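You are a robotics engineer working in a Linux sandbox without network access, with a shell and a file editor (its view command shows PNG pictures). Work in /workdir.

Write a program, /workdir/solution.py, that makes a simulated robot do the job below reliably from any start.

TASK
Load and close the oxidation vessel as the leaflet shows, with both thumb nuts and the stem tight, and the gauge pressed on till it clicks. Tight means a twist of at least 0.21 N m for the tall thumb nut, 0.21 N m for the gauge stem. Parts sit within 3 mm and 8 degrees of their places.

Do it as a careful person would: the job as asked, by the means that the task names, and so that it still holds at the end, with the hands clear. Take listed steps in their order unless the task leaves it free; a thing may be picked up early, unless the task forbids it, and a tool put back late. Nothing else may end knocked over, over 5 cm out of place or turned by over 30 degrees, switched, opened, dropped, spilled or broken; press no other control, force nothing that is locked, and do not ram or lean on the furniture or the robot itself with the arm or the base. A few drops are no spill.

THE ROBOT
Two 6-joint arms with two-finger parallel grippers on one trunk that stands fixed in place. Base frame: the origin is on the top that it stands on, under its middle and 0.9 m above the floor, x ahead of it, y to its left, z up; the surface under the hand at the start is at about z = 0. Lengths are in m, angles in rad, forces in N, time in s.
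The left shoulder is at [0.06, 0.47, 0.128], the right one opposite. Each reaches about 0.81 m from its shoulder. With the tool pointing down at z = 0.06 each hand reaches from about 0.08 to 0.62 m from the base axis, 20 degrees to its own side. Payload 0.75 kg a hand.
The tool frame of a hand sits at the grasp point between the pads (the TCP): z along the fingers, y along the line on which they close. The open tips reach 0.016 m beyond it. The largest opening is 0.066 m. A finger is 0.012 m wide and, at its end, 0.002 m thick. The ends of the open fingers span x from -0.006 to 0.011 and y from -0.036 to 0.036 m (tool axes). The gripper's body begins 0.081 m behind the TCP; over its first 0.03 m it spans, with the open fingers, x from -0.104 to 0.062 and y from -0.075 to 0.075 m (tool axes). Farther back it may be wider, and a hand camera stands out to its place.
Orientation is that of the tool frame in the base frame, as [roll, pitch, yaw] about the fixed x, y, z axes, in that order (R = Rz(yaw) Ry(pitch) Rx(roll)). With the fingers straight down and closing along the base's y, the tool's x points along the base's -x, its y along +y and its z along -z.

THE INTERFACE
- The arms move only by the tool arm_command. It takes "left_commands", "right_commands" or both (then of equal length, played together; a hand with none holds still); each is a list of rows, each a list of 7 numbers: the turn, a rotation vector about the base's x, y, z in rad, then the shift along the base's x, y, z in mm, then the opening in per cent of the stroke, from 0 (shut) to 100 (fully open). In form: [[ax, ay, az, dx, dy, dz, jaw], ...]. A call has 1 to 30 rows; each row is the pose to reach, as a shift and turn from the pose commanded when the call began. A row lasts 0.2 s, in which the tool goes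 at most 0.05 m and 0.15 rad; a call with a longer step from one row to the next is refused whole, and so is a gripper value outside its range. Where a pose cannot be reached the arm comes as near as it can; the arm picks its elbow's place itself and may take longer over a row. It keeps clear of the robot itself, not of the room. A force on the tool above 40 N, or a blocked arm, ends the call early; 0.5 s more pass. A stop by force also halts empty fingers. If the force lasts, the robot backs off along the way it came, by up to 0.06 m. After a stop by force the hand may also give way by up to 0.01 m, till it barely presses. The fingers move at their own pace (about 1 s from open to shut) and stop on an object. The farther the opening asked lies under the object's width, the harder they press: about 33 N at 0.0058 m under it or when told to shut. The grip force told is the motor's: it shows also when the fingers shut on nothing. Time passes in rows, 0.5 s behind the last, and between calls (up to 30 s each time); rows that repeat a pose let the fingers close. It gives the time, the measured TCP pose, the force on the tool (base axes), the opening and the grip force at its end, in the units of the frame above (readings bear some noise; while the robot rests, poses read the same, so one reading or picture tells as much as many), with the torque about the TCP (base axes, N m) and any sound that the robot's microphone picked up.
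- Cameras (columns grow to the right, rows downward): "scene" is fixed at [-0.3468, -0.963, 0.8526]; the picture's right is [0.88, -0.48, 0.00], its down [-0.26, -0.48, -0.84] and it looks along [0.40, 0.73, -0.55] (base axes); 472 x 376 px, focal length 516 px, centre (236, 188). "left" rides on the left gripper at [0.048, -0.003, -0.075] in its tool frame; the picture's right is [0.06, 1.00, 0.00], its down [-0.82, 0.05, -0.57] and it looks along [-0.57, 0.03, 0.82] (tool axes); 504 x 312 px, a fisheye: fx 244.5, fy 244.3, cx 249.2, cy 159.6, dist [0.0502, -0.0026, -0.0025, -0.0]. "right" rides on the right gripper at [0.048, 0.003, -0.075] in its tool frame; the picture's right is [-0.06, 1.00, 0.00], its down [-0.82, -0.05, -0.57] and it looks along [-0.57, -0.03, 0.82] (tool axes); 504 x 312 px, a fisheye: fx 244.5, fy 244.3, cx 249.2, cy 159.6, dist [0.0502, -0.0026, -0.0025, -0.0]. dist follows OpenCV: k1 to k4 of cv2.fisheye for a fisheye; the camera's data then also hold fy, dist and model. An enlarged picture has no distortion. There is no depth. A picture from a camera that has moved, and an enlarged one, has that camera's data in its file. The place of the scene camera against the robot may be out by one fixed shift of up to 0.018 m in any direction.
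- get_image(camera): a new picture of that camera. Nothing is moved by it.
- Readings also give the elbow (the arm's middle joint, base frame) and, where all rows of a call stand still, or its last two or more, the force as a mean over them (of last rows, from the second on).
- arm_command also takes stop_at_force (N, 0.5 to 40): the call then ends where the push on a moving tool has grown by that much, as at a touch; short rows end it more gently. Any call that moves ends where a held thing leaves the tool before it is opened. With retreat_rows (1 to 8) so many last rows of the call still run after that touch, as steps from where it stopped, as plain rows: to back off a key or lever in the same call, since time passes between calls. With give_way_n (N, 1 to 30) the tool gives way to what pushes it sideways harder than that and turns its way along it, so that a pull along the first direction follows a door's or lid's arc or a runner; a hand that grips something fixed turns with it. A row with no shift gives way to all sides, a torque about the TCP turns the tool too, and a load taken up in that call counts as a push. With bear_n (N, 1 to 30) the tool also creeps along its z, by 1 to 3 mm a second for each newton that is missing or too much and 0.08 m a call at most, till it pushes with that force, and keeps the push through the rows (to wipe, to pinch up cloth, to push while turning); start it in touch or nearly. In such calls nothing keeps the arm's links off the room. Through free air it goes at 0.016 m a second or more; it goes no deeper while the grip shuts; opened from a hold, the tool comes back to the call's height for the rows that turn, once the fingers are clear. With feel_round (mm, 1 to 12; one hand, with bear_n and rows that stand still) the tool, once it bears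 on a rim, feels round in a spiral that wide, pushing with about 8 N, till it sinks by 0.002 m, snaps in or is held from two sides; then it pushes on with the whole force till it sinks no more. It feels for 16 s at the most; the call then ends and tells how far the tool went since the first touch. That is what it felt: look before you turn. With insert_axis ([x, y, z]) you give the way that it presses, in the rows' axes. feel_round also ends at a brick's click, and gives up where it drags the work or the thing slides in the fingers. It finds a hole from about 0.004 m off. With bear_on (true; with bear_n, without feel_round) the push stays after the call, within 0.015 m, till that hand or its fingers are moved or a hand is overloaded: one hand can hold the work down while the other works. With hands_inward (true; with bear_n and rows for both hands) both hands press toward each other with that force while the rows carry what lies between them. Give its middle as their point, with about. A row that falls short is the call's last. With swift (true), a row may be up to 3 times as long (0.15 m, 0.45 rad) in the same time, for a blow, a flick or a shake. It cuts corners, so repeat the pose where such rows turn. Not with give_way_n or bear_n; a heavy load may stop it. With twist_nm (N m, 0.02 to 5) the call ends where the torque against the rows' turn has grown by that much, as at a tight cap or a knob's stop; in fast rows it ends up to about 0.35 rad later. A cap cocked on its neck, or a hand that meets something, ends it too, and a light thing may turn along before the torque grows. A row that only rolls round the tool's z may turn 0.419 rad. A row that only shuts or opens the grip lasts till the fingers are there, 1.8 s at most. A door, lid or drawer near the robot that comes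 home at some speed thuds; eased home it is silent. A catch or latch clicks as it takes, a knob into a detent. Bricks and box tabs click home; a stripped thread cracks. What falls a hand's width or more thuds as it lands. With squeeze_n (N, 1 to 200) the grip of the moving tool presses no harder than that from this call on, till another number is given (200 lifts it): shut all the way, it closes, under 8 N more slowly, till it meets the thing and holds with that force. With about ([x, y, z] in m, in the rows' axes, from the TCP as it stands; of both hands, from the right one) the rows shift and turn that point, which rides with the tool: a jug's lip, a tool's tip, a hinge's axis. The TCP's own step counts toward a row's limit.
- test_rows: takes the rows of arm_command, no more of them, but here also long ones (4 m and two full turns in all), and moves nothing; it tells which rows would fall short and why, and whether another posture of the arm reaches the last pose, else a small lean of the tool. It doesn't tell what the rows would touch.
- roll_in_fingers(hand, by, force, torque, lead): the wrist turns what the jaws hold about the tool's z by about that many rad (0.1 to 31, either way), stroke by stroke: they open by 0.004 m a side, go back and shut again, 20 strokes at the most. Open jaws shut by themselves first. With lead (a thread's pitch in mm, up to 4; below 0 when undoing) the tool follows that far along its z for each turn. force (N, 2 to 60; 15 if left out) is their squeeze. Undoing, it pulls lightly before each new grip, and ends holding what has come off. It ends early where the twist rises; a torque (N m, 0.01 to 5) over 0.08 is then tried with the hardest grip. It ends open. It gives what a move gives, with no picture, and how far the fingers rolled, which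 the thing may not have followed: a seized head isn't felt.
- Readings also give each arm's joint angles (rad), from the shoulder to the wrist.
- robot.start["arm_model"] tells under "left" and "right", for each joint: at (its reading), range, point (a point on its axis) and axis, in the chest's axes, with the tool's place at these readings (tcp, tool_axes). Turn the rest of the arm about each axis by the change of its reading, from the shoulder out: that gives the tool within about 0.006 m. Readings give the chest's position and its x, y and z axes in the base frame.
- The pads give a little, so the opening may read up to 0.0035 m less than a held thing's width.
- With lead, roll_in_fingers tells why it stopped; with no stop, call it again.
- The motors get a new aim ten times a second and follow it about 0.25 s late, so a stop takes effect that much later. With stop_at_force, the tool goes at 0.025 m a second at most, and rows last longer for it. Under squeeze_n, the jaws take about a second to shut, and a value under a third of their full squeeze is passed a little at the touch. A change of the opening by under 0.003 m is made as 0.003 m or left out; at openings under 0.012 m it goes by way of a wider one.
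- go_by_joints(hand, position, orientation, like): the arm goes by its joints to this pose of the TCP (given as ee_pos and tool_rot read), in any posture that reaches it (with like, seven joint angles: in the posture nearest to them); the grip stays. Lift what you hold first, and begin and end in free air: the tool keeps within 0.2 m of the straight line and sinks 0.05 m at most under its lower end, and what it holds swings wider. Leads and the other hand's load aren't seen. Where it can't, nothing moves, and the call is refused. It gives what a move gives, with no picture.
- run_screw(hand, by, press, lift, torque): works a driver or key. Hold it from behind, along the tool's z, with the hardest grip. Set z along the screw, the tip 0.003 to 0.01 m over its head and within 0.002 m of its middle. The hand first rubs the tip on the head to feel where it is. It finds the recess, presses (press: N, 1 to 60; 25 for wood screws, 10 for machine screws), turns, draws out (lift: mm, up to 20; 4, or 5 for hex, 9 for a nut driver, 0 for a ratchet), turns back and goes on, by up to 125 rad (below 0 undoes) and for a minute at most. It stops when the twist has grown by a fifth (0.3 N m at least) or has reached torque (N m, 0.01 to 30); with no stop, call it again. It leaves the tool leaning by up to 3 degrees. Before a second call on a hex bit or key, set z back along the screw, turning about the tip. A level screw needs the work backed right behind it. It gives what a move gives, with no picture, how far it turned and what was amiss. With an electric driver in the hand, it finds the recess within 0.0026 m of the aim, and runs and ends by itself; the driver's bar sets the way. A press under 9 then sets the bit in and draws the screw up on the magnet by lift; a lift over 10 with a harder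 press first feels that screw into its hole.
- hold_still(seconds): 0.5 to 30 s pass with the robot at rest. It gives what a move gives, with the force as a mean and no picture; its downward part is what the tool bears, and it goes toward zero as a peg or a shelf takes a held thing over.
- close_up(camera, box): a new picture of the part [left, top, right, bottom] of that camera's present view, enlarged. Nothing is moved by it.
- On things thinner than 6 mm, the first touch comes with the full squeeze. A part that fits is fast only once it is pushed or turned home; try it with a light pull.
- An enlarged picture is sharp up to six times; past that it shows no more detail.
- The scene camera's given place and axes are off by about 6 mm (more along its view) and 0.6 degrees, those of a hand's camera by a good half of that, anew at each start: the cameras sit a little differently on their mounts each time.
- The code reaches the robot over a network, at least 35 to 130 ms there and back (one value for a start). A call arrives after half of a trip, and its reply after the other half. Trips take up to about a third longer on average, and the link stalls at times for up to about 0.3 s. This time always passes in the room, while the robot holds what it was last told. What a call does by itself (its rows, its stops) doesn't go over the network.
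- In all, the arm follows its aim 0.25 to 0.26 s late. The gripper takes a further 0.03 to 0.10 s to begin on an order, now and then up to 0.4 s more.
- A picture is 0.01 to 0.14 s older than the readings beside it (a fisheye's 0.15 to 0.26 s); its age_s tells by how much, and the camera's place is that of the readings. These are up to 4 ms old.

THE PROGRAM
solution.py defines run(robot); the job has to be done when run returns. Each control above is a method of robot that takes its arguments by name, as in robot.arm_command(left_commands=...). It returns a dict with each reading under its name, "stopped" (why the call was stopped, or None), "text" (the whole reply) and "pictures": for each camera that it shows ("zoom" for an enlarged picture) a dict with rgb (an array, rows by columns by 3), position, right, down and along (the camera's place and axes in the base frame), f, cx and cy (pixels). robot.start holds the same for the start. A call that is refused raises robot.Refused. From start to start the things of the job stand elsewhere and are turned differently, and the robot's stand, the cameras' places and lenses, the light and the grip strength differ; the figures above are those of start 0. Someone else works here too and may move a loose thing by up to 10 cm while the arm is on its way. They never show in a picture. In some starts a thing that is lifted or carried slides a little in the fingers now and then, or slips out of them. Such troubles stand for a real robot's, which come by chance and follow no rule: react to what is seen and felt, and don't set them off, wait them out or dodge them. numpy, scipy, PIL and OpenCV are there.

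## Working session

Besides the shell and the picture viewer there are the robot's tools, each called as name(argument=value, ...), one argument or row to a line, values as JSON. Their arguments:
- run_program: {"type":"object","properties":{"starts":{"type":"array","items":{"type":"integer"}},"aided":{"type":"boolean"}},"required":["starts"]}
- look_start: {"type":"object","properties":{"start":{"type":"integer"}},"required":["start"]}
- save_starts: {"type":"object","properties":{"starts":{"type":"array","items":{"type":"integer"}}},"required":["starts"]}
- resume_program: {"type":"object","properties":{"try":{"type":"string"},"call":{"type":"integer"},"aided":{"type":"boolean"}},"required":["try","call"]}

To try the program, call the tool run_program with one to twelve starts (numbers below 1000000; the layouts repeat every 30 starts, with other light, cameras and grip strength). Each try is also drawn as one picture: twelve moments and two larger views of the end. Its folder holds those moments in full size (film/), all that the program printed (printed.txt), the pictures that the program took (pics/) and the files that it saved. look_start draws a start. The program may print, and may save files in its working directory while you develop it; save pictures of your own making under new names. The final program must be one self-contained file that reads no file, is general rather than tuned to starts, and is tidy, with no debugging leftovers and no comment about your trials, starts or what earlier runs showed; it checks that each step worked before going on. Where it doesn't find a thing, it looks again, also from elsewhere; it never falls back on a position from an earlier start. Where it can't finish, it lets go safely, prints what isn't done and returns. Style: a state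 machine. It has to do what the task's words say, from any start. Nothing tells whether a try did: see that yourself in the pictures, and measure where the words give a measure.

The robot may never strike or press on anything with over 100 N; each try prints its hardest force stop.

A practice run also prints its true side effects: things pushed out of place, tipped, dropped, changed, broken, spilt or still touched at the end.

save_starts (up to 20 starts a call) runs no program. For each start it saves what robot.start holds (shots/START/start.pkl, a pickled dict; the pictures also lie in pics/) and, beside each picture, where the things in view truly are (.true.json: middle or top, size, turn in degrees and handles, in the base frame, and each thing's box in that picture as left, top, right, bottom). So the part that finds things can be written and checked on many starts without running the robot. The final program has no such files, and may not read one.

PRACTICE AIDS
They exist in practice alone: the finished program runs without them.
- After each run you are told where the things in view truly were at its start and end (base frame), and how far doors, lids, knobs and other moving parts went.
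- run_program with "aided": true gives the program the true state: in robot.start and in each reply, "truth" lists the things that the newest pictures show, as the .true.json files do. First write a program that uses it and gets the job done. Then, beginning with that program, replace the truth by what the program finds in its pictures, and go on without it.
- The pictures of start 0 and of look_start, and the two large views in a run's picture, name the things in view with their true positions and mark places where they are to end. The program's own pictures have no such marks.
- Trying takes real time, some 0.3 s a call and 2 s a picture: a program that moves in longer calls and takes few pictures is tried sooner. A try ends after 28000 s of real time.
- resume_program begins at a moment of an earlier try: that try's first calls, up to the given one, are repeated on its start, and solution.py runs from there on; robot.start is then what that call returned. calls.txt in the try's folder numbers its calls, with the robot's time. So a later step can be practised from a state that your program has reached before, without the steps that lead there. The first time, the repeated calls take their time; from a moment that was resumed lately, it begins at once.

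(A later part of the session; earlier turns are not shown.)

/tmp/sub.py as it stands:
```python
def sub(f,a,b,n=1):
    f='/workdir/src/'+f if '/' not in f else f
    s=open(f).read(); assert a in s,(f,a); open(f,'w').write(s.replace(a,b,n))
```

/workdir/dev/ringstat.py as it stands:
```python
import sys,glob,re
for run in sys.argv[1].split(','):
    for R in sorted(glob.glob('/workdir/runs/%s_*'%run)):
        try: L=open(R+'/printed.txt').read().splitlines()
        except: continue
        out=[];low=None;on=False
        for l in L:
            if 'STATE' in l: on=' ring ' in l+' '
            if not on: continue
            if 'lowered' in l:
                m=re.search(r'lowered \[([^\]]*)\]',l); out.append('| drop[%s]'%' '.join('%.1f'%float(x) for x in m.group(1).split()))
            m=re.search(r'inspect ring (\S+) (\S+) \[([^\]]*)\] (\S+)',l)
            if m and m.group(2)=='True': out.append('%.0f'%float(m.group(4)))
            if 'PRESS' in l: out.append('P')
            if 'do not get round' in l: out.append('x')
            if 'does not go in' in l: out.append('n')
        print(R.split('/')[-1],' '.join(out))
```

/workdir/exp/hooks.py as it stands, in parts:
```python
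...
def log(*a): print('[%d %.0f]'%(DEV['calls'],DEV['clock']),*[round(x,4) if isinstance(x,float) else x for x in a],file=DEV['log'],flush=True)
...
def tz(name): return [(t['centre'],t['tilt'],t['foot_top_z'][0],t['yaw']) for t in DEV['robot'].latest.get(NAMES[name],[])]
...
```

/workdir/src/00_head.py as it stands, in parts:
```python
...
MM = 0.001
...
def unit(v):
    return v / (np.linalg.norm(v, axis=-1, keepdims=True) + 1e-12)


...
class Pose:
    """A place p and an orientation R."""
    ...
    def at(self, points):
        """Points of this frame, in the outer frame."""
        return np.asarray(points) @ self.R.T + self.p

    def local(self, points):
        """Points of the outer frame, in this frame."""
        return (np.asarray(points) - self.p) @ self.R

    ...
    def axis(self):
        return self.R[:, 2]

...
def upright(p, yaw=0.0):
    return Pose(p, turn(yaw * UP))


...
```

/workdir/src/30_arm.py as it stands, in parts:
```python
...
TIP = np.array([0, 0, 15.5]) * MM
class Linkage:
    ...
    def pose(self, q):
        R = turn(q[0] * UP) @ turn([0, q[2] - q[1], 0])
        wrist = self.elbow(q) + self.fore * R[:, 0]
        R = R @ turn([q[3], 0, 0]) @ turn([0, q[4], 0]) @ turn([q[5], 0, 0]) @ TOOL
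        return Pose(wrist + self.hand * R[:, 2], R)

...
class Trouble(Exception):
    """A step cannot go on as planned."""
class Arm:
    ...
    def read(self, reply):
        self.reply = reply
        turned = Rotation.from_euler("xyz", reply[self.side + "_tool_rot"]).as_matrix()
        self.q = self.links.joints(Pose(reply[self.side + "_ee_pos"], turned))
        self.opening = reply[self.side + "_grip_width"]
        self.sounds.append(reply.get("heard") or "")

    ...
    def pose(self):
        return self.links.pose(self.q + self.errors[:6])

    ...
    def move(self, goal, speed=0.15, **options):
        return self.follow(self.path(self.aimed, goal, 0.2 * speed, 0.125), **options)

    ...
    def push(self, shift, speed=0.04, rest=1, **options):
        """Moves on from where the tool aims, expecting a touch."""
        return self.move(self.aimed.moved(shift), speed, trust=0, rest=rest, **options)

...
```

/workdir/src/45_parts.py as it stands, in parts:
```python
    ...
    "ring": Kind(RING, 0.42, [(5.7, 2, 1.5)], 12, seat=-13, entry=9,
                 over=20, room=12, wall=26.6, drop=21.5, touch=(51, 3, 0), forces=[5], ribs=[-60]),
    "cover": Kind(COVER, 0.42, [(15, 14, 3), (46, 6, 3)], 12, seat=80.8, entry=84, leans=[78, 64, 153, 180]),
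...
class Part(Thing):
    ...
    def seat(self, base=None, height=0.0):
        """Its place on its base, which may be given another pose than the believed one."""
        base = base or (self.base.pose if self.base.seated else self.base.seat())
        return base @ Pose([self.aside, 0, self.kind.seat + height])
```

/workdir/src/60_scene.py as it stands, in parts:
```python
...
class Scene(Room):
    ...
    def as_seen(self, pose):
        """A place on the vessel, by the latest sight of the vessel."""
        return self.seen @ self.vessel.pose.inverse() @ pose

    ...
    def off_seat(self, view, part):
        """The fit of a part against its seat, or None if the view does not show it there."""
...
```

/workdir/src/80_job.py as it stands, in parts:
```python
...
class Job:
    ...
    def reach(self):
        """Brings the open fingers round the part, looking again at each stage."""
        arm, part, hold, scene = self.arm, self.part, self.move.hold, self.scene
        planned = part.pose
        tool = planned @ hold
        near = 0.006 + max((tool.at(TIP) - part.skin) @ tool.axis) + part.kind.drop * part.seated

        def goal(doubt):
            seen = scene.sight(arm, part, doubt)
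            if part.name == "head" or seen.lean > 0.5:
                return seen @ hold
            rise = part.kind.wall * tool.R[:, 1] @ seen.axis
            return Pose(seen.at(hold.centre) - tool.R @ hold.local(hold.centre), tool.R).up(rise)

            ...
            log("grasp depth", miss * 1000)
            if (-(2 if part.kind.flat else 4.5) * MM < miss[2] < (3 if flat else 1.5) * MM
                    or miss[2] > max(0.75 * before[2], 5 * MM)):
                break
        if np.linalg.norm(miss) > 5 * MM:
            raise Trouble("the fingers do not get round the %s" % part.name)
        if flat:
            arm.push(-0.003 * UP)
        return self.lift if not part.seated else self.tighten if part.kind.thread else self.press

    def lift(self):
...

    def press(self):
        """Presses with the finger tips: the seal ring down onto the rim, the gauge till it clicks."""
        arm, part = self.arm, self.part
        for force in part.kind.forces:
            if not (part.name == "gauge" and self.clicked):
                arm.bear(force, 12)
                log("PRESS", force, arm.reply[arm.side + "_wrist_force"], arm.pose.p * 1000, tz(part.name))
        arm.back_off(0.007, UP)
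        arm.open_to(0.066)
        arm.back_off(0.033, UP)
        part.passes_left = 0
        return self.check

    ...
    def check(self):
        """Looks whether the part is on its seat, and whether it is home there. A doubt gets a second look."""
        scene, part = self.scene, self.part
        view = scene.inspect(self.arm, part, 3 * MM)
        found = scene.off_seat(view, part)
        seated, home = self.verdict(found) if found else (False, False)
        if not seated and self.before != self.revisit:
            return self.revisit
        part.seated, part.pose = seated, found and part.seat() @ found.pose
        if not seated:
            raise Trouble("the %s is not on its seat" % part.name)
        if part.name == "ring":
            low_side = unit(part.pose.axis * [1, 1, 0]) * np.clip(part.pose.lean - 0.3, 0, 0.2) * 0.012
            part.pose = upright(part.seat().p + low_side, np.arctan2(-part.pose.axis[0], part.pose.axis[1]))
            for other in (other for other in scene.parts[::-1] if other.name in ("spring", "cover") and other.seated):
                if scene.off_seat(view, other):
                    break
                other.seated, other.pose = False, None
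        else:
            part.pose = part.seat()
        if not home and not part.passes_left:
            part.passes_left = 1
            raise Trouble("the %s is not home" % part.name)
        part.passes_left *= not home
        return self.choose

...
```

```bash
cd /workdir && sed -i 's#/printed.txt#/log.txt#' dev/ringstat.py && python3 dev/ringstat.py 039,040,041,042,043,045,048
```

```text
039_start58 | drop[-0.2 -0.6 22.6] 2 P 1
039_start59 | drop[-1.4 0.4 23.8] 1
039_start60 | drop[0.8 0.1 24.2] 21 x 0
039_start63 | drop[-0.0 0.5 21.6] 1
039_start66 | drop[0.0 -0.7 23.4] 14 P 0
039_start67 | drop[-0.2 0.1 23.4] 12 P 1
039_start68 | drop[-0.6 0.2 23.7] 18 P 1
039_start71 | drop[-0.1 -0.8 24.0] 6 P 1
039_start75 | drop[-0.4 -0.3 23.1] 17 P 0
039_start80 | drop[0.2 -0.4 25.3] 15 P 1
039_start84 | drop[-0.8 1.3 23.9] 0 P 4 P 1
039_start86 | drop[-1.0 0.1 23.7] 1
040_start100 | drop[0.2 0.2 24.3] 0
040_start101 | drop[0.4 -0.5 25.4] 19 P 1
040_start90 | drop[0.7 0.4 24.5] 1
040_start91 | drop[-0.5 0.1 24.7] 1
040_start92 | drop[-0.7 0.8 23.3] 24 P 28 P 28 P 29 P 29 P 28 P 29 P 29 P 1
040_start93 | drop[-0.2 -0.9 23.0] 1
040_start94 | drop[-0.7 0.5 22.8] 21 P 1
040_start95 | drop[0.1 -0.2 22.4] 1
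040_start96 | drop[-0.4 0.1 24.5] 19 P 1
040_start97 | drop[-0.0 -0.4 24.0] 15 P 1
040_start98 | drop[-0.6 -0.3 25.7] 1
040_start99 | drop[-0.7 -0.1 22.3] 1
041_start102 | drop[-0.8 0.5 20.3] 1
041_start103 | drop[-0.0 -0.5 22.0] 0 P 1
041_start104 | drop[0.2 -0.6 22.5] 1
041_start105 | drop[0.6 -0.3 21.8] 28 P 1
041_start106 | drop[-0.6 0.1 21.5] 24 P 1
041_start107 | drop[0.5 -1.1 23.5] 27 P 1
041_start108 | drop[0.7 -1.1 22.0] 17 P 1
041_start109 | drop[-0.5 -0.6 22.4] 21 P 0
041_start110 | drop[0.2 -0.5 27.5] 23 P 1
041_start111 | drop[-0.6 -0.3 23.9] 0
041_start112 | drop[-0.3 -1.8 22.1] 30 x 26 P 1
041_start113 | drop[0.4 -0.9 22.4] 1
042_start30 
042_start33 
042_start36 
042_start45 
043_start114 | drop[-2.2 -0.2 21.2] 19 P 1
043_start115 | drop[0.1 -0.7 21.8] 1
043_start116 | drop[-0.3 -1.1 22.1] 1
043_start117 | drop[-0.5 -0.1 23.2] 1
043_start118 | drop[0.1 -0.9 24.5] 19 P 1
043_start119 | drop[-0.1 -0.2 24.1] 16 P 0
043_start120 | drop[0.2 -0.3 22.5] 0
043_start121 | drop[-0.1 -0.2 18.4] 19 P 26 P 0
043_start122 | drop[-0.4 -0.9 21.9] 1
043_start123 | drop[-0.0 -0.4 23.5] 1
043_start124 | drop[-0.7 0.0 23.6] 20 P 1
043_start143 | drop[-0.2 0.5 23.6] 1
045_start127 | drop[0.0 -0.4 21.0] 0
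045_start128 | drop[-0.3 -0.7 22.4] 0
045_start132 | drop[-0.6 -0.3 22.4] 1
045_start134 | drop[-0.7 0.7 21.2] 19 P 0
045_start137 | drop[-1.1 0.5 22.4] 20 P 1
045_start138 | drop[0.1 -1.0 23.4] 20 P 1
045_start139 | drop[-0.1 -1.3 22.6] 1
045_start140 | drop[0.2 -0.4 22.9] 17 P 0
045_start141 | drop[0.7 -0.0 21.6] 18 P 1
045_start142 | drop[0.0 0.2 22.9] 1
045_start144 | drop[-1.0 -0.4 21.0] 21 P 1
045_start145 | drop[-0.5 -0.0 22.2] 13 P 1
048_start127 | drop[0.3 1.0 23.4] 20 P 0
048_start138 | drop[-0.7 0.1 21.3] 26 P 1
048_start140 | drop[-0.0 -0.4 21.5] 31 P 1
048_start144 | drop[-0.9 0.3 20.0] 28 P 1
048_start146 | drop[-0.0 0.3 22.0] 16 P 1
048_start147 | drop[-1.2 -0.0 23.2] 1
048_start148 | drop[0.6 -1.5 23.8] 27 x 27 P 34 P 33 P 30 P 30 x 31 x 31 P 29 P 28
048_start149 | drop[-0.4 -0.7 21.1] 0
048_start150 | drop[-0.3 0.1 22.2] 1
048_start151 | drop[0.2 -0.5 21.4] 16 P 0
048_start152 | drop[0.8 -0.7 21.9] 25 P 29 P 28 P 27 P 28 P 27 x 8 31 P | drop[-0.3 -0.5 23.1] 0
048_start153 | drop[-0.3 0.5 19.7] 20 P 0
```

```bash
cd /workdir && W=230 dev/lg 048_start152 296 345 "xxxx" | head -90; python3 -c "import mujoco" 2>&1 | tail -1
```

```text
[296 564] PRESS 5 [0.3, 0.5, 11.1] [288.42 16.63 103.44] [([0.291, 0.018, 0.103], 28, 0.083, 86.0)]
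[299 568] STATE check ring left
[300 568] f163_mix q 0.29 n 1527 p [285.1 20.3 -1.4] d [0. 1.9 -1.5] lean 1.0
[300 568] f164_RING q 0.20 n 322 p [288. 19.4 86.6] d [2.4 0.5 0.2] lean 1.3
[300 568] f165_RING q 0.67 n 537 p [284.7 18.1 101.2] d [-0.6 -1.2 1.2] lean 28.1
[300 568] inspect ring 0.6741 True [-0.58 1. 14.77] 27.1252
[300 568] f166_SPRING q 0.48 n 314 p [285.6 18.2 108.7] d [-0.1 -0.4 0.2] lean 1.0
[300 568] f167_SPRING q 0.56 n 241 p [285.2 18.3 105.5] d [-0.1 -0. -3. ] lean 4.2
[300 568] inspect spring 0.4788 True [-0.38 0.12 0.25] 0.051
[300 568] TROUBLE check the ring is not home [([0.29, 0.019, 0.103], 28, 0.083, 86.0)]
[300 568] STATE recover ring left
[300 568] STATE plan ring left
[300 568] PLAN 0.46 left (51, 3, 0) tilt 0 [-1.11 0.82 0.96 0.02 1.42 1.46] None
[300 568] STATE reach ring left
[304 578] f168_mix q 0.43 n 1598 p [284.7 18. 0.2] d [0.3 -1. 0.2] lean 0.2
[305 582] approach [-1.26 1.01 -3.44]
[306 585] approach [0.75 -0.71 -0.5 ]
[307 585] f169_mix q 0.41 n 1518 p [284.8 18. 0. ] d [0. -0. -0.2] lean 0.2
[307 585] grasp miss [0.3 1.03 28.15] 0.0275
[309 588] f170_mix q 0.30 n 1406 p [284.4 17.8 0.5] d [-0. -0.2 0.5] lean 0.6
[309 588] grasp depth [1.37 -0.9 12.18]
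[311 590] f171_mix q 0.30 n 1383 p [284.5 17.9 0.5] d [0.4 -0.2 -0. ] lean 0.9
[311 590] grasp depth [1.87 -2.53 12.44]
[311 590] TROUBLE reach the fingers do not get round the ring [([0.292, 0.015, 0.107], 36, 0.082, 85.0)]
[311 590] STATE recover ring left
[312 592] NOTE arm_command left hand out of reach, approached as far as the arm can row 1 (row 1: the arm can't take that pose from this posture; short by 0.0 m and 0.052 rad)
[314 595] STATE check ring left
[315 595] f172_mix q 0.33 n 1462 p [284.2 18.4 1.1] d [-0.4 1. 0.7] lean 0.8
[315 595] f173_RING q 0.17 n 315 p [284.7 17.5 89.8] d [-0.6 -1.1 0.8] lean 0.6
[315 595] f174_RING q 0.49 n 132 p [284. 17.7 81.2] d [-1.2 -0.9 -7.7] lean 8.8
[315 595] inspect ring 0.4857 True [-0.99 1.24 -7.74] 7.9945
[315 595] TRUTH check ring [([0.29, 0.017, 0.105], 31, 0.083, 87.0)]
[315 595] STATE revisit ring left
[316 598] STATE check ring left
[317 598] f175_mix q 0.54 n 1226 p [284.7 18. 0.4] d [0.2 -1. 0.4] lean 0.2
[317 598] f176_RING q 0.23 n 294 p [283.2 17.9 86.8] d [-1.7 -0.2 -1.4] lean 0.4
[317 598] f177_RING q 0.63 n 489 p [284.9 17.6 102.3] d [-0.5 0.2 0.4] lean 31.3
[317 598] inspect ring 0.6314 True [-0.47 0.1 14.07] 31.3029
[317 598] f178_SPRING q 0.19 n 256 p [285.8 16.8 109.8] d [0.8 -1.3 -0.4] lean 0.3
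[317 598] f179_SPRING q 0.21 n 287 p [286. 16.9 115.2] d [1. -1.4 5. ] lean 1.2
[317 598] inspect spring 0.1899 False [-1.27 -0.82 -0.37] 0.2084
[317 598] f180_COVER q 0.61 n 560 p [285. 18.1 101. ] d [0. -0. -0.1] lean 0.3
[317 598] f181_COVER q 0.61 n 560 p [285. 18.1 101. ] d [0. -0. -0.2] lean 0.3
[317 598] inspect cover 0.6062 True [-0.03 0.01 -0.14] 0.1681
[317 598] TRUTH check ring [([0.29, 0.017, 0.105], 31, 0.083, 87.0)]
[317 598] STATE plan ring left
[318 606] PLAN 0.30 right (51, 3, 0) tilt 0 [1.14 0.69 0.74 0.03 1.46 -2.46] None
[318 606] STATE reach ring right
[322 616] f182_mix q 0.43 n 1421 p [284.2 18.3 -0.3] d [-0.5 -0.6 -0.3] lean 0.2
[323 620] approach [3.5 -2.55 -13. ]
[324 622] approach [3.04 -2.24 -12.62]
[325 625] approach [2.54 -2.15 -12.47]
[326 625] f183_mix q 0.18 n 1245 p [288.6 18. 3.3] d [4.4 -0.2 3.6] lean 0.3
[326 625] grasp miss [4.4 5.81 36.42] 0.0275
[327 629] approach [3.98 -2.03 -9.08]
[328 631] NOTE arm_command heard thud
[328 631] approach [-3.83 2.26 17.8 ]
[329 634] approach [-9. 4.86 17.02]
[330 634] f184_mix q 0.41 n 1234 p [284.7 18. 0. ] d [-3.7 0. -3.3] lean 0.4
[330 634] grasp miss [-8.68 -10.39 13.72] 0.0275
[331 637] approach [-3.8 2.7 16.62]
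[332 641] approach [-1.49 0.84 1.24]
[333 643] approach [-0.03 0.14 -1.14]
[334 643] f185_mix q 0.43 n 1186 p [284.6 17.7 -5.9] d [0.1 -0.6 -5.9] lean 0.3
[334 643] grasp miss [-0.14 0.5 34.34] 0.0275
[336 646] f186_mix q 0.42 n 1209 p [283.8 16.7 -3.9] d [-0.7 -0.7 1.9] lean 0.5
[336 646] grasp depth [-0.12 -1.45 0.3 ]
[336 646] TRUTH reach ring [([0.375, 0.069, 0.002], 0, 0.0, -41.0)]
[336 646] STATE press ring right
[337 649] PRESS 5 [-0.9, 1.1, 8.3] [281.69 17.92 102.64] [([0.375, 0.069, 0.002], 0, 0.0, -41.0)]
[340 652] STATE check ring right
[341 652] f187_mix q 0.46 n 1190 p [284.3 17.8 -6. ] d [0.4 0.8 -2.1] lean 0.4
[341 652] f188_RING q 0.35 n 186 p [283.4 13.9 78.5] d [-1.5 -4. -3.3] lean 0.8
[341 652] f189_RING q 0.59 n 90 p [283.9 17.4 78.1] d [-0.9 -0.5 -3.7] lean 1.5
[341 652] inspect ring 0.3474 False [-3.95 1.45 -3.3 ] 0.6763
[341 652] TRUTH check ring [([0.375, 0.069, 0.002], 0, 0.0, -41.0)]
[341 652] STATE revisit ring right
[342 656] STATE check ring right
[343 656] f190_mix q 0.48 n 1029 p [284.9 17.9 -4.1] d [0.2 -1.1 -4.1] lean 0.0
[343 656] f191_RING q 0.26 n 379 p [284.3 19.8 84.9] d [-0.6 1.8 1.2] lean 0.2
[343 656] f192_RING q 0.35 n 380 p [288.7 20.7 87.9] d [4.1 2. -9.5] lean 31.6
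[343 656] inspect ring 0.3457 False [2.71 -3.71 4.17] 31.6325
[343 656] TROUBLE check the ring is not on its seat [([0.375, 0.069, 0.002], 0, 0.0, -41.0)]
[343 656] STATE recover ring right
[343 656] STATE find spring right
[345 658] candidates [(0.55), 0.0]
[345 658] located spring 0.55 [0.42 -0.07 0.01] 90.0
[345 658] TRUTH find spring [([0.425, -0.064, 0.011], 90, -0.005, -129.0)]
[345 658] STATE examine spring right
```

```bash
cd /workdir && cat src/40_room.py; cat exp/hooks.py; cat dev/build.py
```

```text
# -------------------------------------------------------------------- room

TRUNK = Shape(body(PLAIN, 0, 0, 55, 0, 55, 100, 0, 100),
              *[body(PLAIN, 0, z, 32, z, 32, z + 60, 0, z + 60, at=(30 - 0.3 * z, 0)) for z in range(100, 600, 60)])
ARM_BASE = Shape(body(PLAIN, 0, 0, 102, 0, 102, 10, 95, 10, 95, 80, 80, 80, 80, 175, 0, 175))
BOARD_TOP = 0.008
RIB_LEVEL = 0.012
TALLEST_PART = 0.084
TALLEST = 0.275
SIGHT = 0.36


class Thing:
    """A shape and where it is believed to be."""

    def __init__(self, name, shape, pose=None, seated=False):
        self.name, self.shape, self.pose, self.seated = name, shape, pose, seated

    @property
    def middle(self):
        return self.pose.at(self.shape.middle)

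    @property
    def skin(self):
        return self.pose.at(self.shape.skin())


class Board(Thing):
    """A flat board. Its shape is the pegs and ribs on it, each as place, radius, height and reach across."""

    def __init__(self, name, length, width, *posts):
        super().__init__(name, Shape(*[body(CLEAR, 0, 0, r, 0, r, z, 0, z, at=(x, y))
                                       for x, r, z, reach in posts for y in range(-reach, reach + 1, 7)]))
        self.half = np.array([length, width, 0]) * MM / 2

    def outside(self, points):
        return (abs(self.pose.local(points)) - self.half)[:, :2].max(1)


class Room:
    """What the arms must keep clear of, and the search for poses and ways that do."""

    def __init__(self, arms):
        self.boards = [Board("rib board", 190, 76, (-60, 8, 15, 28), (10, 8, 15, 7), (60, 8, 15, 7)),
                       Board("peg board", 220, 60, (-90, 3.5, 21, 0), (-38, 3.5, 21, 0), (12, 8, 15, 7), (72, 12.5, 21, 0))]
        self.things = [Thing("trunk", TRUNK, Pose()), *self.boards]
        self.things += [Thing("arm base", ARM_BASE, Pose(arm.links.shoulder * [1, 1, 0])) for arm in arms]
        self.leaflet = None

    def beside_boards(self, points):
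        return np.min([np.ones(len(points))] + [board.outside(points) for board in self.boards if board.pose], 0)

    def floor(self, points):
        """The height of the table or the board under each point."""
        return BOARD_TOP * (self.beside_boards(points) < 0.002)

    def distance(self, points, ignore=()):
        """How far each point is from all that stands on the table."""
        if self.leaflet is None:
            return points[:, 2] - TALLEST
        ahead, aside, _ = self.leaflet.local(points).T
        gap = np.max([ahead - 0.008, abs(aside) - 0.225, points[:, 2] - TALLEST], 0)
        for thing in self.things:
            if thing.pose and thing not in ignore:
                near = np.linalg.norm(points - thing.middle, axis=1) < thing.shape.size + 0.08
                if near.any():
                    gap[near] = np.minimum(gap[near], thing.shape.distance(thing.pose.local(points[near])))
        return gap

    def clearance(self, arm, pose, opening, load=None, ignore=(), floor=None):
        """The narrowest gap round the arm. Its larger parts are given more room, its fingers may go low."""
        forearm = np.linspace(arm.links.elbow(arm.links.joints(pose)), pose.p - arm.links.hand * pose.axis, 8)
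        fine = np.vstack(finger_points(opening, (15.5, 9, 2, -6, -16, -28, -42, -60)) + ([] if load is None else [load]))
        hand = np.vstack([fine, HAND_BODY])
        spare = np.r_[np.clip(-0.1 * hand[:, 2], 0, 0.006), np.full(len(forearm), 0.05)]
        points = np.vstack([pose.at(hand), forearm])
        height = points[:, 2] - (self.floor(points) if floor is None else floor)
        height[:len(fine)] = 3 * height[:len(fine)] + 0.006
        return (np.minimum(self.distance(points, ignore), height) - spare).min()

    def way(self, arm, start, goal, load=None, ignore=()):
        """The legs of a clear way from start to goal. Away from both it leads over any part, wherever that may be."""
        ends = [(end.p, self.clearance(arm, end, arm.opening, load, ignore) - 0.002) for end in (start, goal)]

        if ends[1][1] < -0.008:
            raise Trouble("there is no room for the %s hand" % arm.side)

        def clear(pose, margin):
            away = min(np.linalg.norm((pose.p - end)[:2]) for end, _ in ends) > 0.05
            return (self.clearance(arm, pose, arm.opening, load, ignore, TALLEST_PART if away else None)
                    > min(margin, *[gap + (10 * margin + 0.04) * np.linalg.norm(pose.p - end) for end, gap in ends]))

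        ways = [[(start, goal, straight)] for straight in (True, False)]
        for height, pull in itertools.product(np.arange(0.08, 0.44, 0.035), (0, 0.04, 0.1)):
            a, b = (arm.nearest(end.moved(max(height - end.p[2], 0) * UP
                                          + pull * unit((arm.links.shoulder - end.p) * [1, 1, 0])))
                    for end in (start, goal))
            ways.append([(start, a, True), (a, b, False), (b, goal, True)])
        for margin, legs in itertools.product((0.03, 0.015, 0.005, 0.0), ways):
            poses = [pose for a, b, straight in legs for pose in arm.path(a, b, 0.02, 0.25, straight)]
            if all(arm.reaches(pose, -0.07) for pose in poses) and all(clear(pose, margin) for pose in poses):
                log("way", margin, len(legs), legs[0][1].p[2]) if margin < 0.01 else None
                return [(a, b, straight) for a, b, straight in legs
                        if len(legs) == 1 or not straight or np.linalg.norm(b.p - a.p) > 1e-4]
        raise Trouble("there is no clear way for the %s arm" % arm.side)

    def go(self, arm, goal, load=None, ignore=(), speed=0.2, exact=False):
        last = arm.lead_in(goal) if exact else [goal]
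        poses = [pose for a, b, straight in self.way(arm, arm.aimed, last[0], load, ignore)
                 for pose in arm.path(a, b, 0.2 * speed, 0.13, straight)]
        if not arm.follow(poses + last[1:], rest=1):
            raise Trouble("the %s arm was stopped: %s" % (arm.side, arm.reply["stopped"]))

    def outlooks(self, arm, point, distance):
        """Free poses from which the camera sees the point, each with the slant of that view."""
        sight = np.array([-np.sin(SIGHT), 0, np.cos(SIGHT)])
        for yaw, tilt, roll in itertools.product(np.arange(12) * np.pi / 6, (-0.6, -0.3, 0, 0.2, 0.4, 0.6, 0.85),
                                                 (0, -0.35, 0.35)):
            R = hand_turn(yaw, tilt, roll)
            pose = Pose(point - R @ (arm.mount.p + distance * sight), R)
            if arm.reaches(pose, 0.08) and self.clearance(arm, pose, 0.066, floor=TALLEST_PART) > 0.02:
                yield pose, np.arccos(-(R @ sight)[2])

    def look_down(self, arm, point, distances):
        """Takes the camera to where it sees the point from above."""
        choices = [(slant + 0.1 * abs(arm.joints(pose) - arm.q).max() + 0.2 * k, pose)
                   for k, distance in enumerate(distances) for pose, slant in self.outlooks(arm, point, distance)]
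        if not choices:
            raise Trouble("the %s camera cannot get over [%.2f, %.2f]" % (arm.side, *point[:2]))
        self.go(arm, min(choices, key=lambda choice: choice[0])[1])

    def park(self, arm):
        self.go(arm, Pose(arm.links.shoulder * [1, 1, 0] + [0.24, 0, 0.33], hand_turn(0, -0.2)))
import pickle,base64,time,os,io,traceback
np.set_printoptions(precision=2,suppress=True,linewidth=200)
DEV=dict(n=0,calls=0,log=open('log.txt','w'),robot=None,clock=0,job=None)
def log(*a): print('[%d %.0f]'%(DEV['calls'],DEV['clock']),*[round(x,4) if isinstance(x,float) else x for x in a],file=DEV['log'],flush=True)
class Spy:
    def __init__(s,robot): s.robot=robot; s.start=robot.start; s.Refused=robot.Refused; s.truth={}; s.latest={}; s.keys=set(robot.start); s.note(robot.start)
    def note(s,r):
        seen={}
        for t in r.get('truth',[]): seen.setdefault(t['name'],[]).append(t)
        s.truth.update(seen); s.latest=seen; DEV['clock']=r.get('clock',DEV['clock'])
    def __getattr__(s,name):
        def call(**k):
            try: r=getattr(s.robot,name)(**k)
            except s.Refused as e: DEV['calls']+=1; log('REFUSED',name,e); raise
            DEV['calls']+=1; s.note(r)
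            if r.get('stopped'): log('STOP',name,r['stopped'])
            for key,val in r.items():
                if key not in s.keys and 'mean force' not in key and 'joints allow' not in key and 'of its own' not in key and 'stops so far' not in key and key not in('fingers rolled','strokes','stopped','text','truth'): log('NOTE',name,key,val)
            return r
        return call
NAMES={'liner':'glass liner','coil':'copper coil','cover':'white liner cover','spring':'hold-down spring','ring':'black seal ring','head':'steel vessel head','washer':'steel washer','nut':'tall thumb nut','gasket':'copper gasket','stem':'gauge stem','gauge':'pressure gauge'}
def tz(name): return [(t['centre'],t['tilt'],t['foot_top_z'][0],t['yaw']) for t in DEV['robot'].latest.get(NAMES[name],[])]
def shape_name(shape): return next((k for k,v in globals().items() if v is shape),'mix')
_fit=fit
def fit(view,shape,guesses,stiffness,others=(),tries=4):
    f=_fit(view,shape,guesses,stiffness,others,tries)
    if tries>2:
        DEV['n']+=1; nm='f%03d_%s'%(DEV['n'],shape_name(shape)); os.makedirs('fits',exist_ok=True)
        g=min(guesses,key=lambda g:np.linalg.norm(turn_vector(f.pose.R@g.R.T)))
        log(' ',nm,'q %.2f n %d'%(f.quality,f.count),'p',np.round(f.pose.p*1000,1),'d',np.round((f.pose.at(shape.middle)-g.at(shape.middle))*1000,1),'lean %.1f'%np.degrees(f.pose.lean))
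        P=lambda p:(p.p,p.R)
        pickle.dump(dict(png=cv2.imencode('.jpg',view.rgb,[1,95])[1],f=view.f,centre=view.centre,free=np.packbits(view.free),camera=P(view.camera),shape=shape_name(shape),bodies=shape.bodies,guesses=[P(g) for g in guesses],stiffness=stiffness,others=[(o.bodies,P(p)) for o,p in others],pose=P(f.pose),quality=f.quality,truth=DEV['robot'].latest,state=DEV['job'].state.__name__),open('fits/%s.pkl'%nm,'wb'))
    return f
def shared(): return {**{k:v for k,v in globals().items() if isinstance(v,Shape) or isinstance(v,type) and v.__module__==Pose.__module__},**{'K'+k:v for k,v in KINDS.items()},'robot':DEV['robot'],'refused':DEV['robot'].Refused}
def dumps(job):
    ids={id(v):k for k,v in shared().items()}
    class P(pickle.Pickler):
        def persistent_id(s,o):
            if id(o) in ids: return ids[id(o)]
            if isinstance(o,dict) and 'rgb' in o: return ('pic',{k:v for k,v in o.items() if k!='rgb'},cv2.imencode('.jpg',o['rgb'],[1,93])[1])
    for a in job.arms: a.reply={k:v for k,v in a.reply.items() if k not in('pictures','truth')}
    b=io.BytesIO(); P(b).dump((DEV['calls'],job)); return b.getvalue()
def loads(blob):
    S=shared()
    class U(pickle.Unpickler):
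        def persistent_load(s,k): return S[k] if isinstance(k,str) else {**k[1],'rgb':cv2.imdecode(k[2],1)}
    return U(io.BytesIO(blob)).load()
_follow=Arm.follow
def follow(self,poses,*a,**k):
    q0=self.q; ok=_follow(self,poses,*a,**k); g=poses[-1]; e=turn_vector(self.pose.R@g.R.T)
    if np.linalg.norm(e)>.05: log('      big miss',self.side,((self.pose.p-g.p)*1000).round(1),np.degrees(e).round(1),'q0',q0.round(2),'q',self.q.round(2),'dq',((self.q-self.joints(g))*1000).round())
    return ok
Arm.follow=follow
def watch(name):
    state=getattr(Job,name)
    @functools.wraps(state)
    def watched(self):
        os.makedirs('cp',exist_ok=True); p=self.part; tag='%04d_%s_%s'%(DEV['calls'],name,p.name if p else '')
        if name not in('choose','release'): open('cp/%s.pkl'%tag,'wb').write(dumps(self))
        if name!='choose': log('STATE',name,p and p.name,self.arm and self.arm.side)
        if DEV.get('until') and DEV['until'](self,name): return None
        try: nxt=state(self)
        except Trouble as e: log('TROUBLE',name,e,p and tz(p.name)); raise
        if name=='plan': m=self.move; log('PLAN %.2f'%m.score,m.arm.side,m.hold.grip,'tilt %.0f'%np.degrees(m.hold.tilt),m.arm.joints(p.pose@m.hold),m.rest and (m.rest.p*1000,np.degrees(m.rest.lean).round()))
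        if name in('check','reach','find','examine','insert'): log('TRUTH',name,p.name,tz(p.name))
        return nxt
    setattr(Job,name,watched)
for _n in 'survey calibrate take_stock choose find examine plan reach lift set_down carry align insert screw tighten press release check revisit recover give_up clear_hands report'.split(): watch(_n)
def run(robot):
    r=DEV['robot']=Spy(robot)
    if robot.start['clock']>.01 and 'STATES' in globals(): DEV['calls'],job=loads(base64.b64decode(STATES[-1]))
    else: job=Job(r)
    DEV['job']=job
    if 'prepare' in globals(): prepare(job)
    try: job.run()
    except Exception: log('CRASH',traceback.format_exc()); print(traceback.format_exc()[-600:])
    if 'afterwards' in globals(): afterwards(job)
import sys,glob,base64,re
# usage: build.py [--final] [extra files...]  -> solution.py = src/*.py + extras
parts=[open(f).read().strip('\n') for f in sorted(glob.glob('/workdir/src/*.py'))]
if '--final' in sys.argv: parts=[re.sub(r'(?m)^ *log\(.*\n','',p+'\n').strip('\n') for p in parts]
for f in sys.argv[1:]:
    if f!='--final': parts.append('STATES=[%r]'%base64.b64encode(open(f,'rb').read()) if f.endswith('.pkl') else open(f).read().strip('\n'))
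open('/workdir/solution.py','w').write('\n\n\n'.join(parts)+'\n')
compile(open('/workdir/solution.py').read(),'solution.py','exec')
```

```bash
cd /workdir && cp -r src notes/src_048 && cat /tmp/sub.py && python3 - <<'EOF'
exec(open('/tmp/sub.py').read())
sub('80_job.py', "near = 0.006 + max((tool.at(TIP) - part.skin) @ tool.axis) + part.kind.drop * part.seated", "near = 0.006 + max((tool.at(TIP) - part.skin) @ tool.axis)")
sub('80_job.py', """        return self.lift if not part.seated else self.tighten if part.kind.thread else self.press
""", """        return {"ring": self.unhook, "gauge": self.press}.get(part.name, self.tighten) if part.seated else self.lift
""")
sub('80_job.py', '''    def press(self):
''', '''    def unhook(self):
        """Sweeps the high side of a ring that hangs on the cover outward and down, and follows it to the rim."""
        arm, part, hold = self.arm, self.part, self.move.hold
        for height in (part.kind.drop, part.kind.drop - 3 * MM, 0):
            place = self.scene.as_seen(part.seat(height=height)).at(hold.centre)
            log("unhook", (place - arm.pose.at(hold.local(hold.centre))) * 1000, arm.reply[arm.side + "_wrist_force"], tz(part.name))
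            arm.push(place - arm.pose.at(hold.local(hold.centre)), 0.012 if height else 0.03)
        log("unhooked", (place - arm.pose.at(hold.local(hold.centre))) * 1000, arm.reply[arm.side + "_wrist_force"], tz(part.name))
        return self.press

    def press(self):
''')
sub('80_job.py', '''        if not seated:
            raise Trouble("the %s is not on its seat" % part.name)
        if part.name == "ring":
            low_side = unit(part.pose.axis * [1, 1, 0]) * np.clip(part.pose.lean - 0.3, 0, 0.2) * 0.012
            part.pose = upright(part.seat().p + low_side, np.arctan2(-part.pose.axis[0], part.pose.axis[1]))
            for other in (other for other in scene.parts[::-1] if other.name in ("spring", "cover") and other.seated):
                if scene.off_seat(view, other):
                    break
                other.seated, other.pose = False, None
        else:
            part.pose = part.seat()
''', '''        for other in scene.parts[::-1] if part.name == "ring" else ():
            if other.name in ("spring", "cover") and other.seated:
                if scene.off_seat(view, other):
                    break
                other.seated, other.pose = False, None
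        if not seated:
            raise Trouble("the %s is not on its seat" % part.name)
        part.pose = part.hanging() if part.name == "ring" and not home else part.seat()
''')
sub('45_parts.py', "touch=(51, 3, 0)", "touch=(52, 3, 0)")
sub('45_parts.py', '''        return base @ Pose([self.aside, 0, self.kind.seat + height])''', '''        return base @ Pose([self.aside, 0, self.kind.seat + height])

    def hanging(self):
        """For a ring that hangs aslant on the cover: the level pose that has its wall just over the ring's high side."""
        low_side, off = unit(self.pose.axis * [1, 1, 0]), min(3 + 27 * self.pose.lean ** 2, 10) * MM
        return upright(self.seat(height=self.kind.drop + off).p + off * low_side, np.arctan2(-low_side[0], low_side[1]))''')
EOF
grep -n "def unit" -A4 src/00_head.py; sed -i 's/tighten press release/tighten unhook press release/' exp/hooks.py; cat dev/cp.py; cat dev/t_check3.py | head -40; cat /tmp/m0.txt | cut -c1-200 | tail -32
```

```text
def sub(f,a,b,n=1):
    f='/workdir/src/'+f if '/' not in f else f
    s=open(f).read(); assert a in s,(f,a); open(f,'w').write(s.replace(a,b,n))
35:def unit(v):
36-    return v / (np.linalg.norm(v, axis=-1, keepdims=True) + 1e-12)
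37-
38-
39-def wrap(angle, period=2 * np.pi):
# load_cp(run, call) -> job from a checkpoint, offline
exec(open('/workdir/dev/sv.py').read())
import io
class _R:
    class Refused(Exception): pass
def load_cp(run,tag):
    f=sorted(glob.glob('/workdir/runs/%s*/cp/%s*.pkl'%(run,tag)))[0]
    S={**globals(),**{'K'+k:v for k,v in KINDS.items()},'robot':_R,'refused':_R.Refused}
    class U(pickle.Unpickler):
        def persistent_load(s,k): return S[k] if isinstance(k,str) else {**k[1],'rgb':cv2.imdecode(k[2],1)}
        def find_class(s,m,n): return globals()[n] if n in globals() and isinstance(globals()[n],type) else super().find_class(m,n)
    return U(open(f,'rb')).load()[1]
# t_check3.py START STEP : verdicts of off_seat on present and absent parts in the check pictures; prints the wrong ones
exec(open('/workdir/dev/cp.py').read())
exec(open('/workdir/dev/show.py').read().split('\n',2)[2].split("if __name__")[0])
import re
runs=[r for r in sorted(glob.glob('/workdir/runs/0'+(sys.argv[3] if len(sys.argv)>3 else '3[0-39]')+'_start*'))[::-1] if os.path.exists(r+'/log.txt') and '031_start52' not in r]
N=collections.Counter()
for R in runs[int(sys.argv[1])::int(sys.argv[2])]:
    L=open(R+'/log.txt').read()
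    for cp in sorted(glob.glob(R+'/cp/*_check_*.pkl')):
        n=int(os.path.basename(cp)[:4]); m=re.search(r'\[%d \d+\] +(f\d+_(mix|VESSEL))'%(n+1),L)
        if not m: continue
        try: job=load_cp(os.path.basename(R),'%04d_check'%n)
        except Exception as e: continue
        d=load_fit(R+'/fits/%s.pkl'%m.group(1)); sc=job.scene; sc.seen=d['P']; v=d['view']; p=job.part; k=sc.parts.index(p)
        for q in sc.parts: q.kind=KINDS[q.name]; q.shape=q.kind.shape
        def test(q):
            f=sc.off_seat(v,q)
            mid=q.seat().at(q.shape.middle); T=d['truth'].get(NAMES[q.name],[])
            t=min(T,key=lambda t:np.linalg.norm(mid-t['centre'])) if T else None
            off=t and (np.array(t['centre'])-mid)*1000; tilt=t and (min(t['tilt'],180-t['tilt']) if q.kind.flat or q.name in('coil','spring') else t['tilt'])
            c='abs' if not t or np.hypot(*off[:2])>30 or off[2]<-25 else 'sea' if np.hypot(*off[:2])<12 and tilt<6 and abs(off[2])<7 else 'off'
            if not t and q is p: c='?'
            got='abs' if not f else 'sea' if np.hypot(*f.pose.p[:2])<4*MM and f.pose.p[2]<4*MM+q.kind.thread and f.pose.lean<.13 and (q.name!='ring' or f.quality>.65) else 'off'
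            N[c,got]+=1
            if c!=got and c!='?': print(os.path.basename(R),m.group(1),q.name,q is p,c,got,t and (off.round().astype(int).tolist(),tilt),f and ('%.2f'%f.quality,f.count,(f.pose.p*1000).round(1).tolist(),round(np.degrees(f.pose.lean))),flush=True)
        test(p)
        p.seated,p.pose=True,p.seat()
        if p.name=='ring' and sc.parts[3].seated: test(sc.parts[3])
        for j in {0:[1,2],1:[2],2:[3,4],3:[4],4:[5],5:[6,7],6:[8],7:[9],10:[11],11:[12]}.get(k,[]):
            if j<len(sc.parts) and not sc.parts[j].seated: test(sc.parts[j])
print(N)
== 14 The vessel is loaded and closed.
   sim 906 s, 403 moves, 155 pics, cpu 41
== 15 The vessel is loaded and closed.
   sim 887 s, 408 moves, 160 pics, cpu 86
== 16 The vessel is loaded and closed.
   sim 909 s, 411 moves, 160 pics, cpu 100
== 17 [way set_down stem 0.005 ] The vessel is loaded and closed.
   sim 942 s, 417 moves, 160 pics, cpu 82
== 18 [way carry liner 0.005 ] The vessel is loaded and closed.
   sim 845 s, 392 moves, 155 pics, cpu 56
== 19 The vessel is loaded and closed.
   sim 862 s, 398 moves, 160 pics, cpu 42
== 20 The vessel is loaded and closed.
   sim 846 s, 384 moves, 150 pics, cpu 37
== 21 [way set_down stem 0.005 ] The vessel is loaded and closed.
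   sim 953 s, 428 moves, 165 pics, cpu 74
== 22 [way set_down stem 0.005 ] The vessel is loaded and closed.
   sim 926 s, 411 moves, 160 pics, cpu 64
== 23 [way set_down head 0.005 ] The vessel is loaded and closed.
   sim 913 s, 407 moves, 160 pics, cpu 64
== 24 The vessel is loaded and closed.
   sim 894 s, 399 moves, 155 pics, cpu 76
== 25 [way set_down stem 0.0 ] The vessel is loaded and closed.
   sim 906 s, 404 moves, 155 pics, cpu 60
== 26 The vessel is loaded and closed.
   sim 924 s, 415 moves, 160 pics, cpu 70
== 27 The vessel is loaded and closed.
   sim 864 s, 393 moves, 155 pics, cpu 38
== 28 The vessel is loaded and closed.
   sim 907 s, 405 moves, 155 pics, cpu 60
== 29 The vessel is loaded and closed.
   sim 883 s, 406 moves, 160 pics, cpu 57
```

```bash
cd /workdir && cat dev/mock.py; cat exp/e50.py
```

```text
# whole state machine with ideal kinematics and stubbed vision: finds Python errors and planning dead ends
exec(open('/workdir/dev/sv.py').read())
import traceback
class Mock:
    class Refused(Exception): pass
    def __init__(s,S): s.start=S; s.r={k:v for k,v in S.items()}; s.r.update(stopped=None,text=''); s.t=0; s.calls=0; s.pics=0
    def pose(s,side): return Pose(s.r[side+'_ee_pos'],rpy(s.r[side+'_tool_rot']))
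    def arm_command(s,left_commands=None,right_commands=None,**o):
        side='left' if left_commands else 'right'; rows=np.array(left_commands or right_commands); assert 1<=len(rows)<=30,len(rows)
        prev=np.zeros(7); P=s.pose(side)
        for row in rows:
            d=turn_vector(turn(row[:3])@turn(prev[:3]).T); roll=np.linalg.norm(np.cross(d,P.axis))<.01 and not row[3:6].any()
            assert np.linalg.norm(row[3:6]-prev[3:6])<=50 and np.linalg.norm(d)<=(.419 if roll else .15),(row,prev); prev=row
        P=P.moved(rows[-1,3:6]*MM,rows[-1,:3]); s.t+=.65+.2*len(rows); s.calls+=1
        s.r=dict(s.r,stopped=None,heard='snap' if 'bear_n' in o else None); s.r[side+'_moment']=[0,0,.35 if s.job.part.turns_left<.05 else .06]; s.r[side+'_ee_pos']=P.p; s.r[side+'_tool_rot']=Rotation.from_matrix(P.R).as_euler('xyz')
        s.r[side+'_grip_width']=rows[-1,6]*.00066 if rows[-1,6] else s.job.move.hold.width
        return s.r
    def roll_in_fingers(s,hand,**k): s.t+=20; s.r[hand+'_grip_width']=.04; return dict(s.r,stopped='the twist at the wrist rose to the torque asked for')
    def close_up(s,camera,box):
        a=s.job.arms[camera=='right']; C=s.pose(camera)@a.mount; s.pics+=1; s.t+=.3
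        return dict(pictures=dict(zoom=dict(rgb=np.zeros((504,504,3),np.uint8),position=C.p,right=C.R[:,0],down=C.R[:,1],along=C.R[:,2],f=600,cx=252,cy=252)))
def fit(view,shape,guesses,*a,**k): return Fit(guesses[0],.8,300)
def tz(n): return []
def likeness(*a): return 1
def headed(s,p,e): return p
def log(*a):
    if a[0]=='way': print('[way',job.state.__name__,job.part.name,a[1],']',end=' ')
PLAY=PLAY*0; Arm.order=lambda s,q:q
for k in (range(int(sys.argv[1]),30,int(sys.argv[2])) if len(sys.argv)==3 else map(int,sys.argv[2:])):
    sc=load_found(k); t0=time.time(); r=Mock(pickle.load(open(calfile(k),'rb'))[1]); job=r.job=Job(r)
    S=job.scene; S.leaflet=sc.leaflet; S.vessel.pose=upright(sc.vessel.pose.p,np.pi/2)
    for a,b in zip(S.parts+S.boards,sc.parts+sc.boards): a.pose=a.last_seen=b.pose; a.rib_heading=getattr(b,'rib_heading',None)
    S.parts[5].pose=upright(S.parts[5].pose.p,np.radians(sc.truth[NAMES['head']][0]['yaw']))
    S.locate=lambda parts,*a,**k:[setattr(p,'pose',p.last_seen) for p in parts]
    S.seen=S.vessel.pose; job.state=job.choose; print('==',k,end=' ')
    try: job.run()
    except Exception: traceback.print_exc(limit=-3,file=sys.stdout)
    print('   sim %.0f s, %d moves, %d pics, cpu %.0f'%(r.t,r.calls,r.pics,time.time()-t0),flush=True)
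def wriggle(arm, depth, radius, circles):
    start = arm.aimed
    arm.follow([start.moved(turn(2*np.pi*circles * t * UP)[:, 0] * radius * min(1, 6*t, 6*(1-t)) - depth * t * UP) for t in np.linspace(0, 1, 30)[1:]], trust=0, rest=1)
def prepare(job):
    arm=job.arm; part=job.part; kind=part.kind; arm.read(arm.robot.start); arm.aim=arm.q
    rng=np.random.default_rng(1); off=np.zeros(3); seat=Part.seat
    Part.seat=lambda s,*a,**k: seat(s,*a,**k).moved(off*(s is part))
    for n in range(24):
        mode=(0,1.5,2.5)[n%3]; a=(n//3)*2*np.pi*3/8
        try:
            off[:2]=1.1*MM*np.array([np.cos(a),np.sin(a)]); job.align(); off[:]=0
            m0=-job.miss(0,2*MM); arm.aim=arm.q
            entry=kind.entry-kind.seat; low=kind.drop+max(job.move.hold.at(TIP)[2] - part.in_hand.local(TIP)[2], 0)
            if mode:
                arm.push(-(m0[2]-entry-1.5*MM)*UP,rest=0)
                wriggle(arm,entry+1.5*MM-low,mode*MM,4)
            else: arm.push(-(m0[2]-low)*UP)
            m1=-job.miss(0,2*MM)
            print(n,mode,'start',(m0*1000).round(1),'end',(m1*1000).round(1),'low %.1f lean %.1f'%(low*1000,np.degrees(job.held.lean)),'IN' if m1[2]<low+2*MM else 'hangs',[t[2] for t in tz(part.name)])
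            arm.back_off(0.016,UP)
        except Trouble as e:
            print(n,e); off[:]=0
            if not job.holding(): break
            arm.back_off(0.016,UP)
    job.state=None
```

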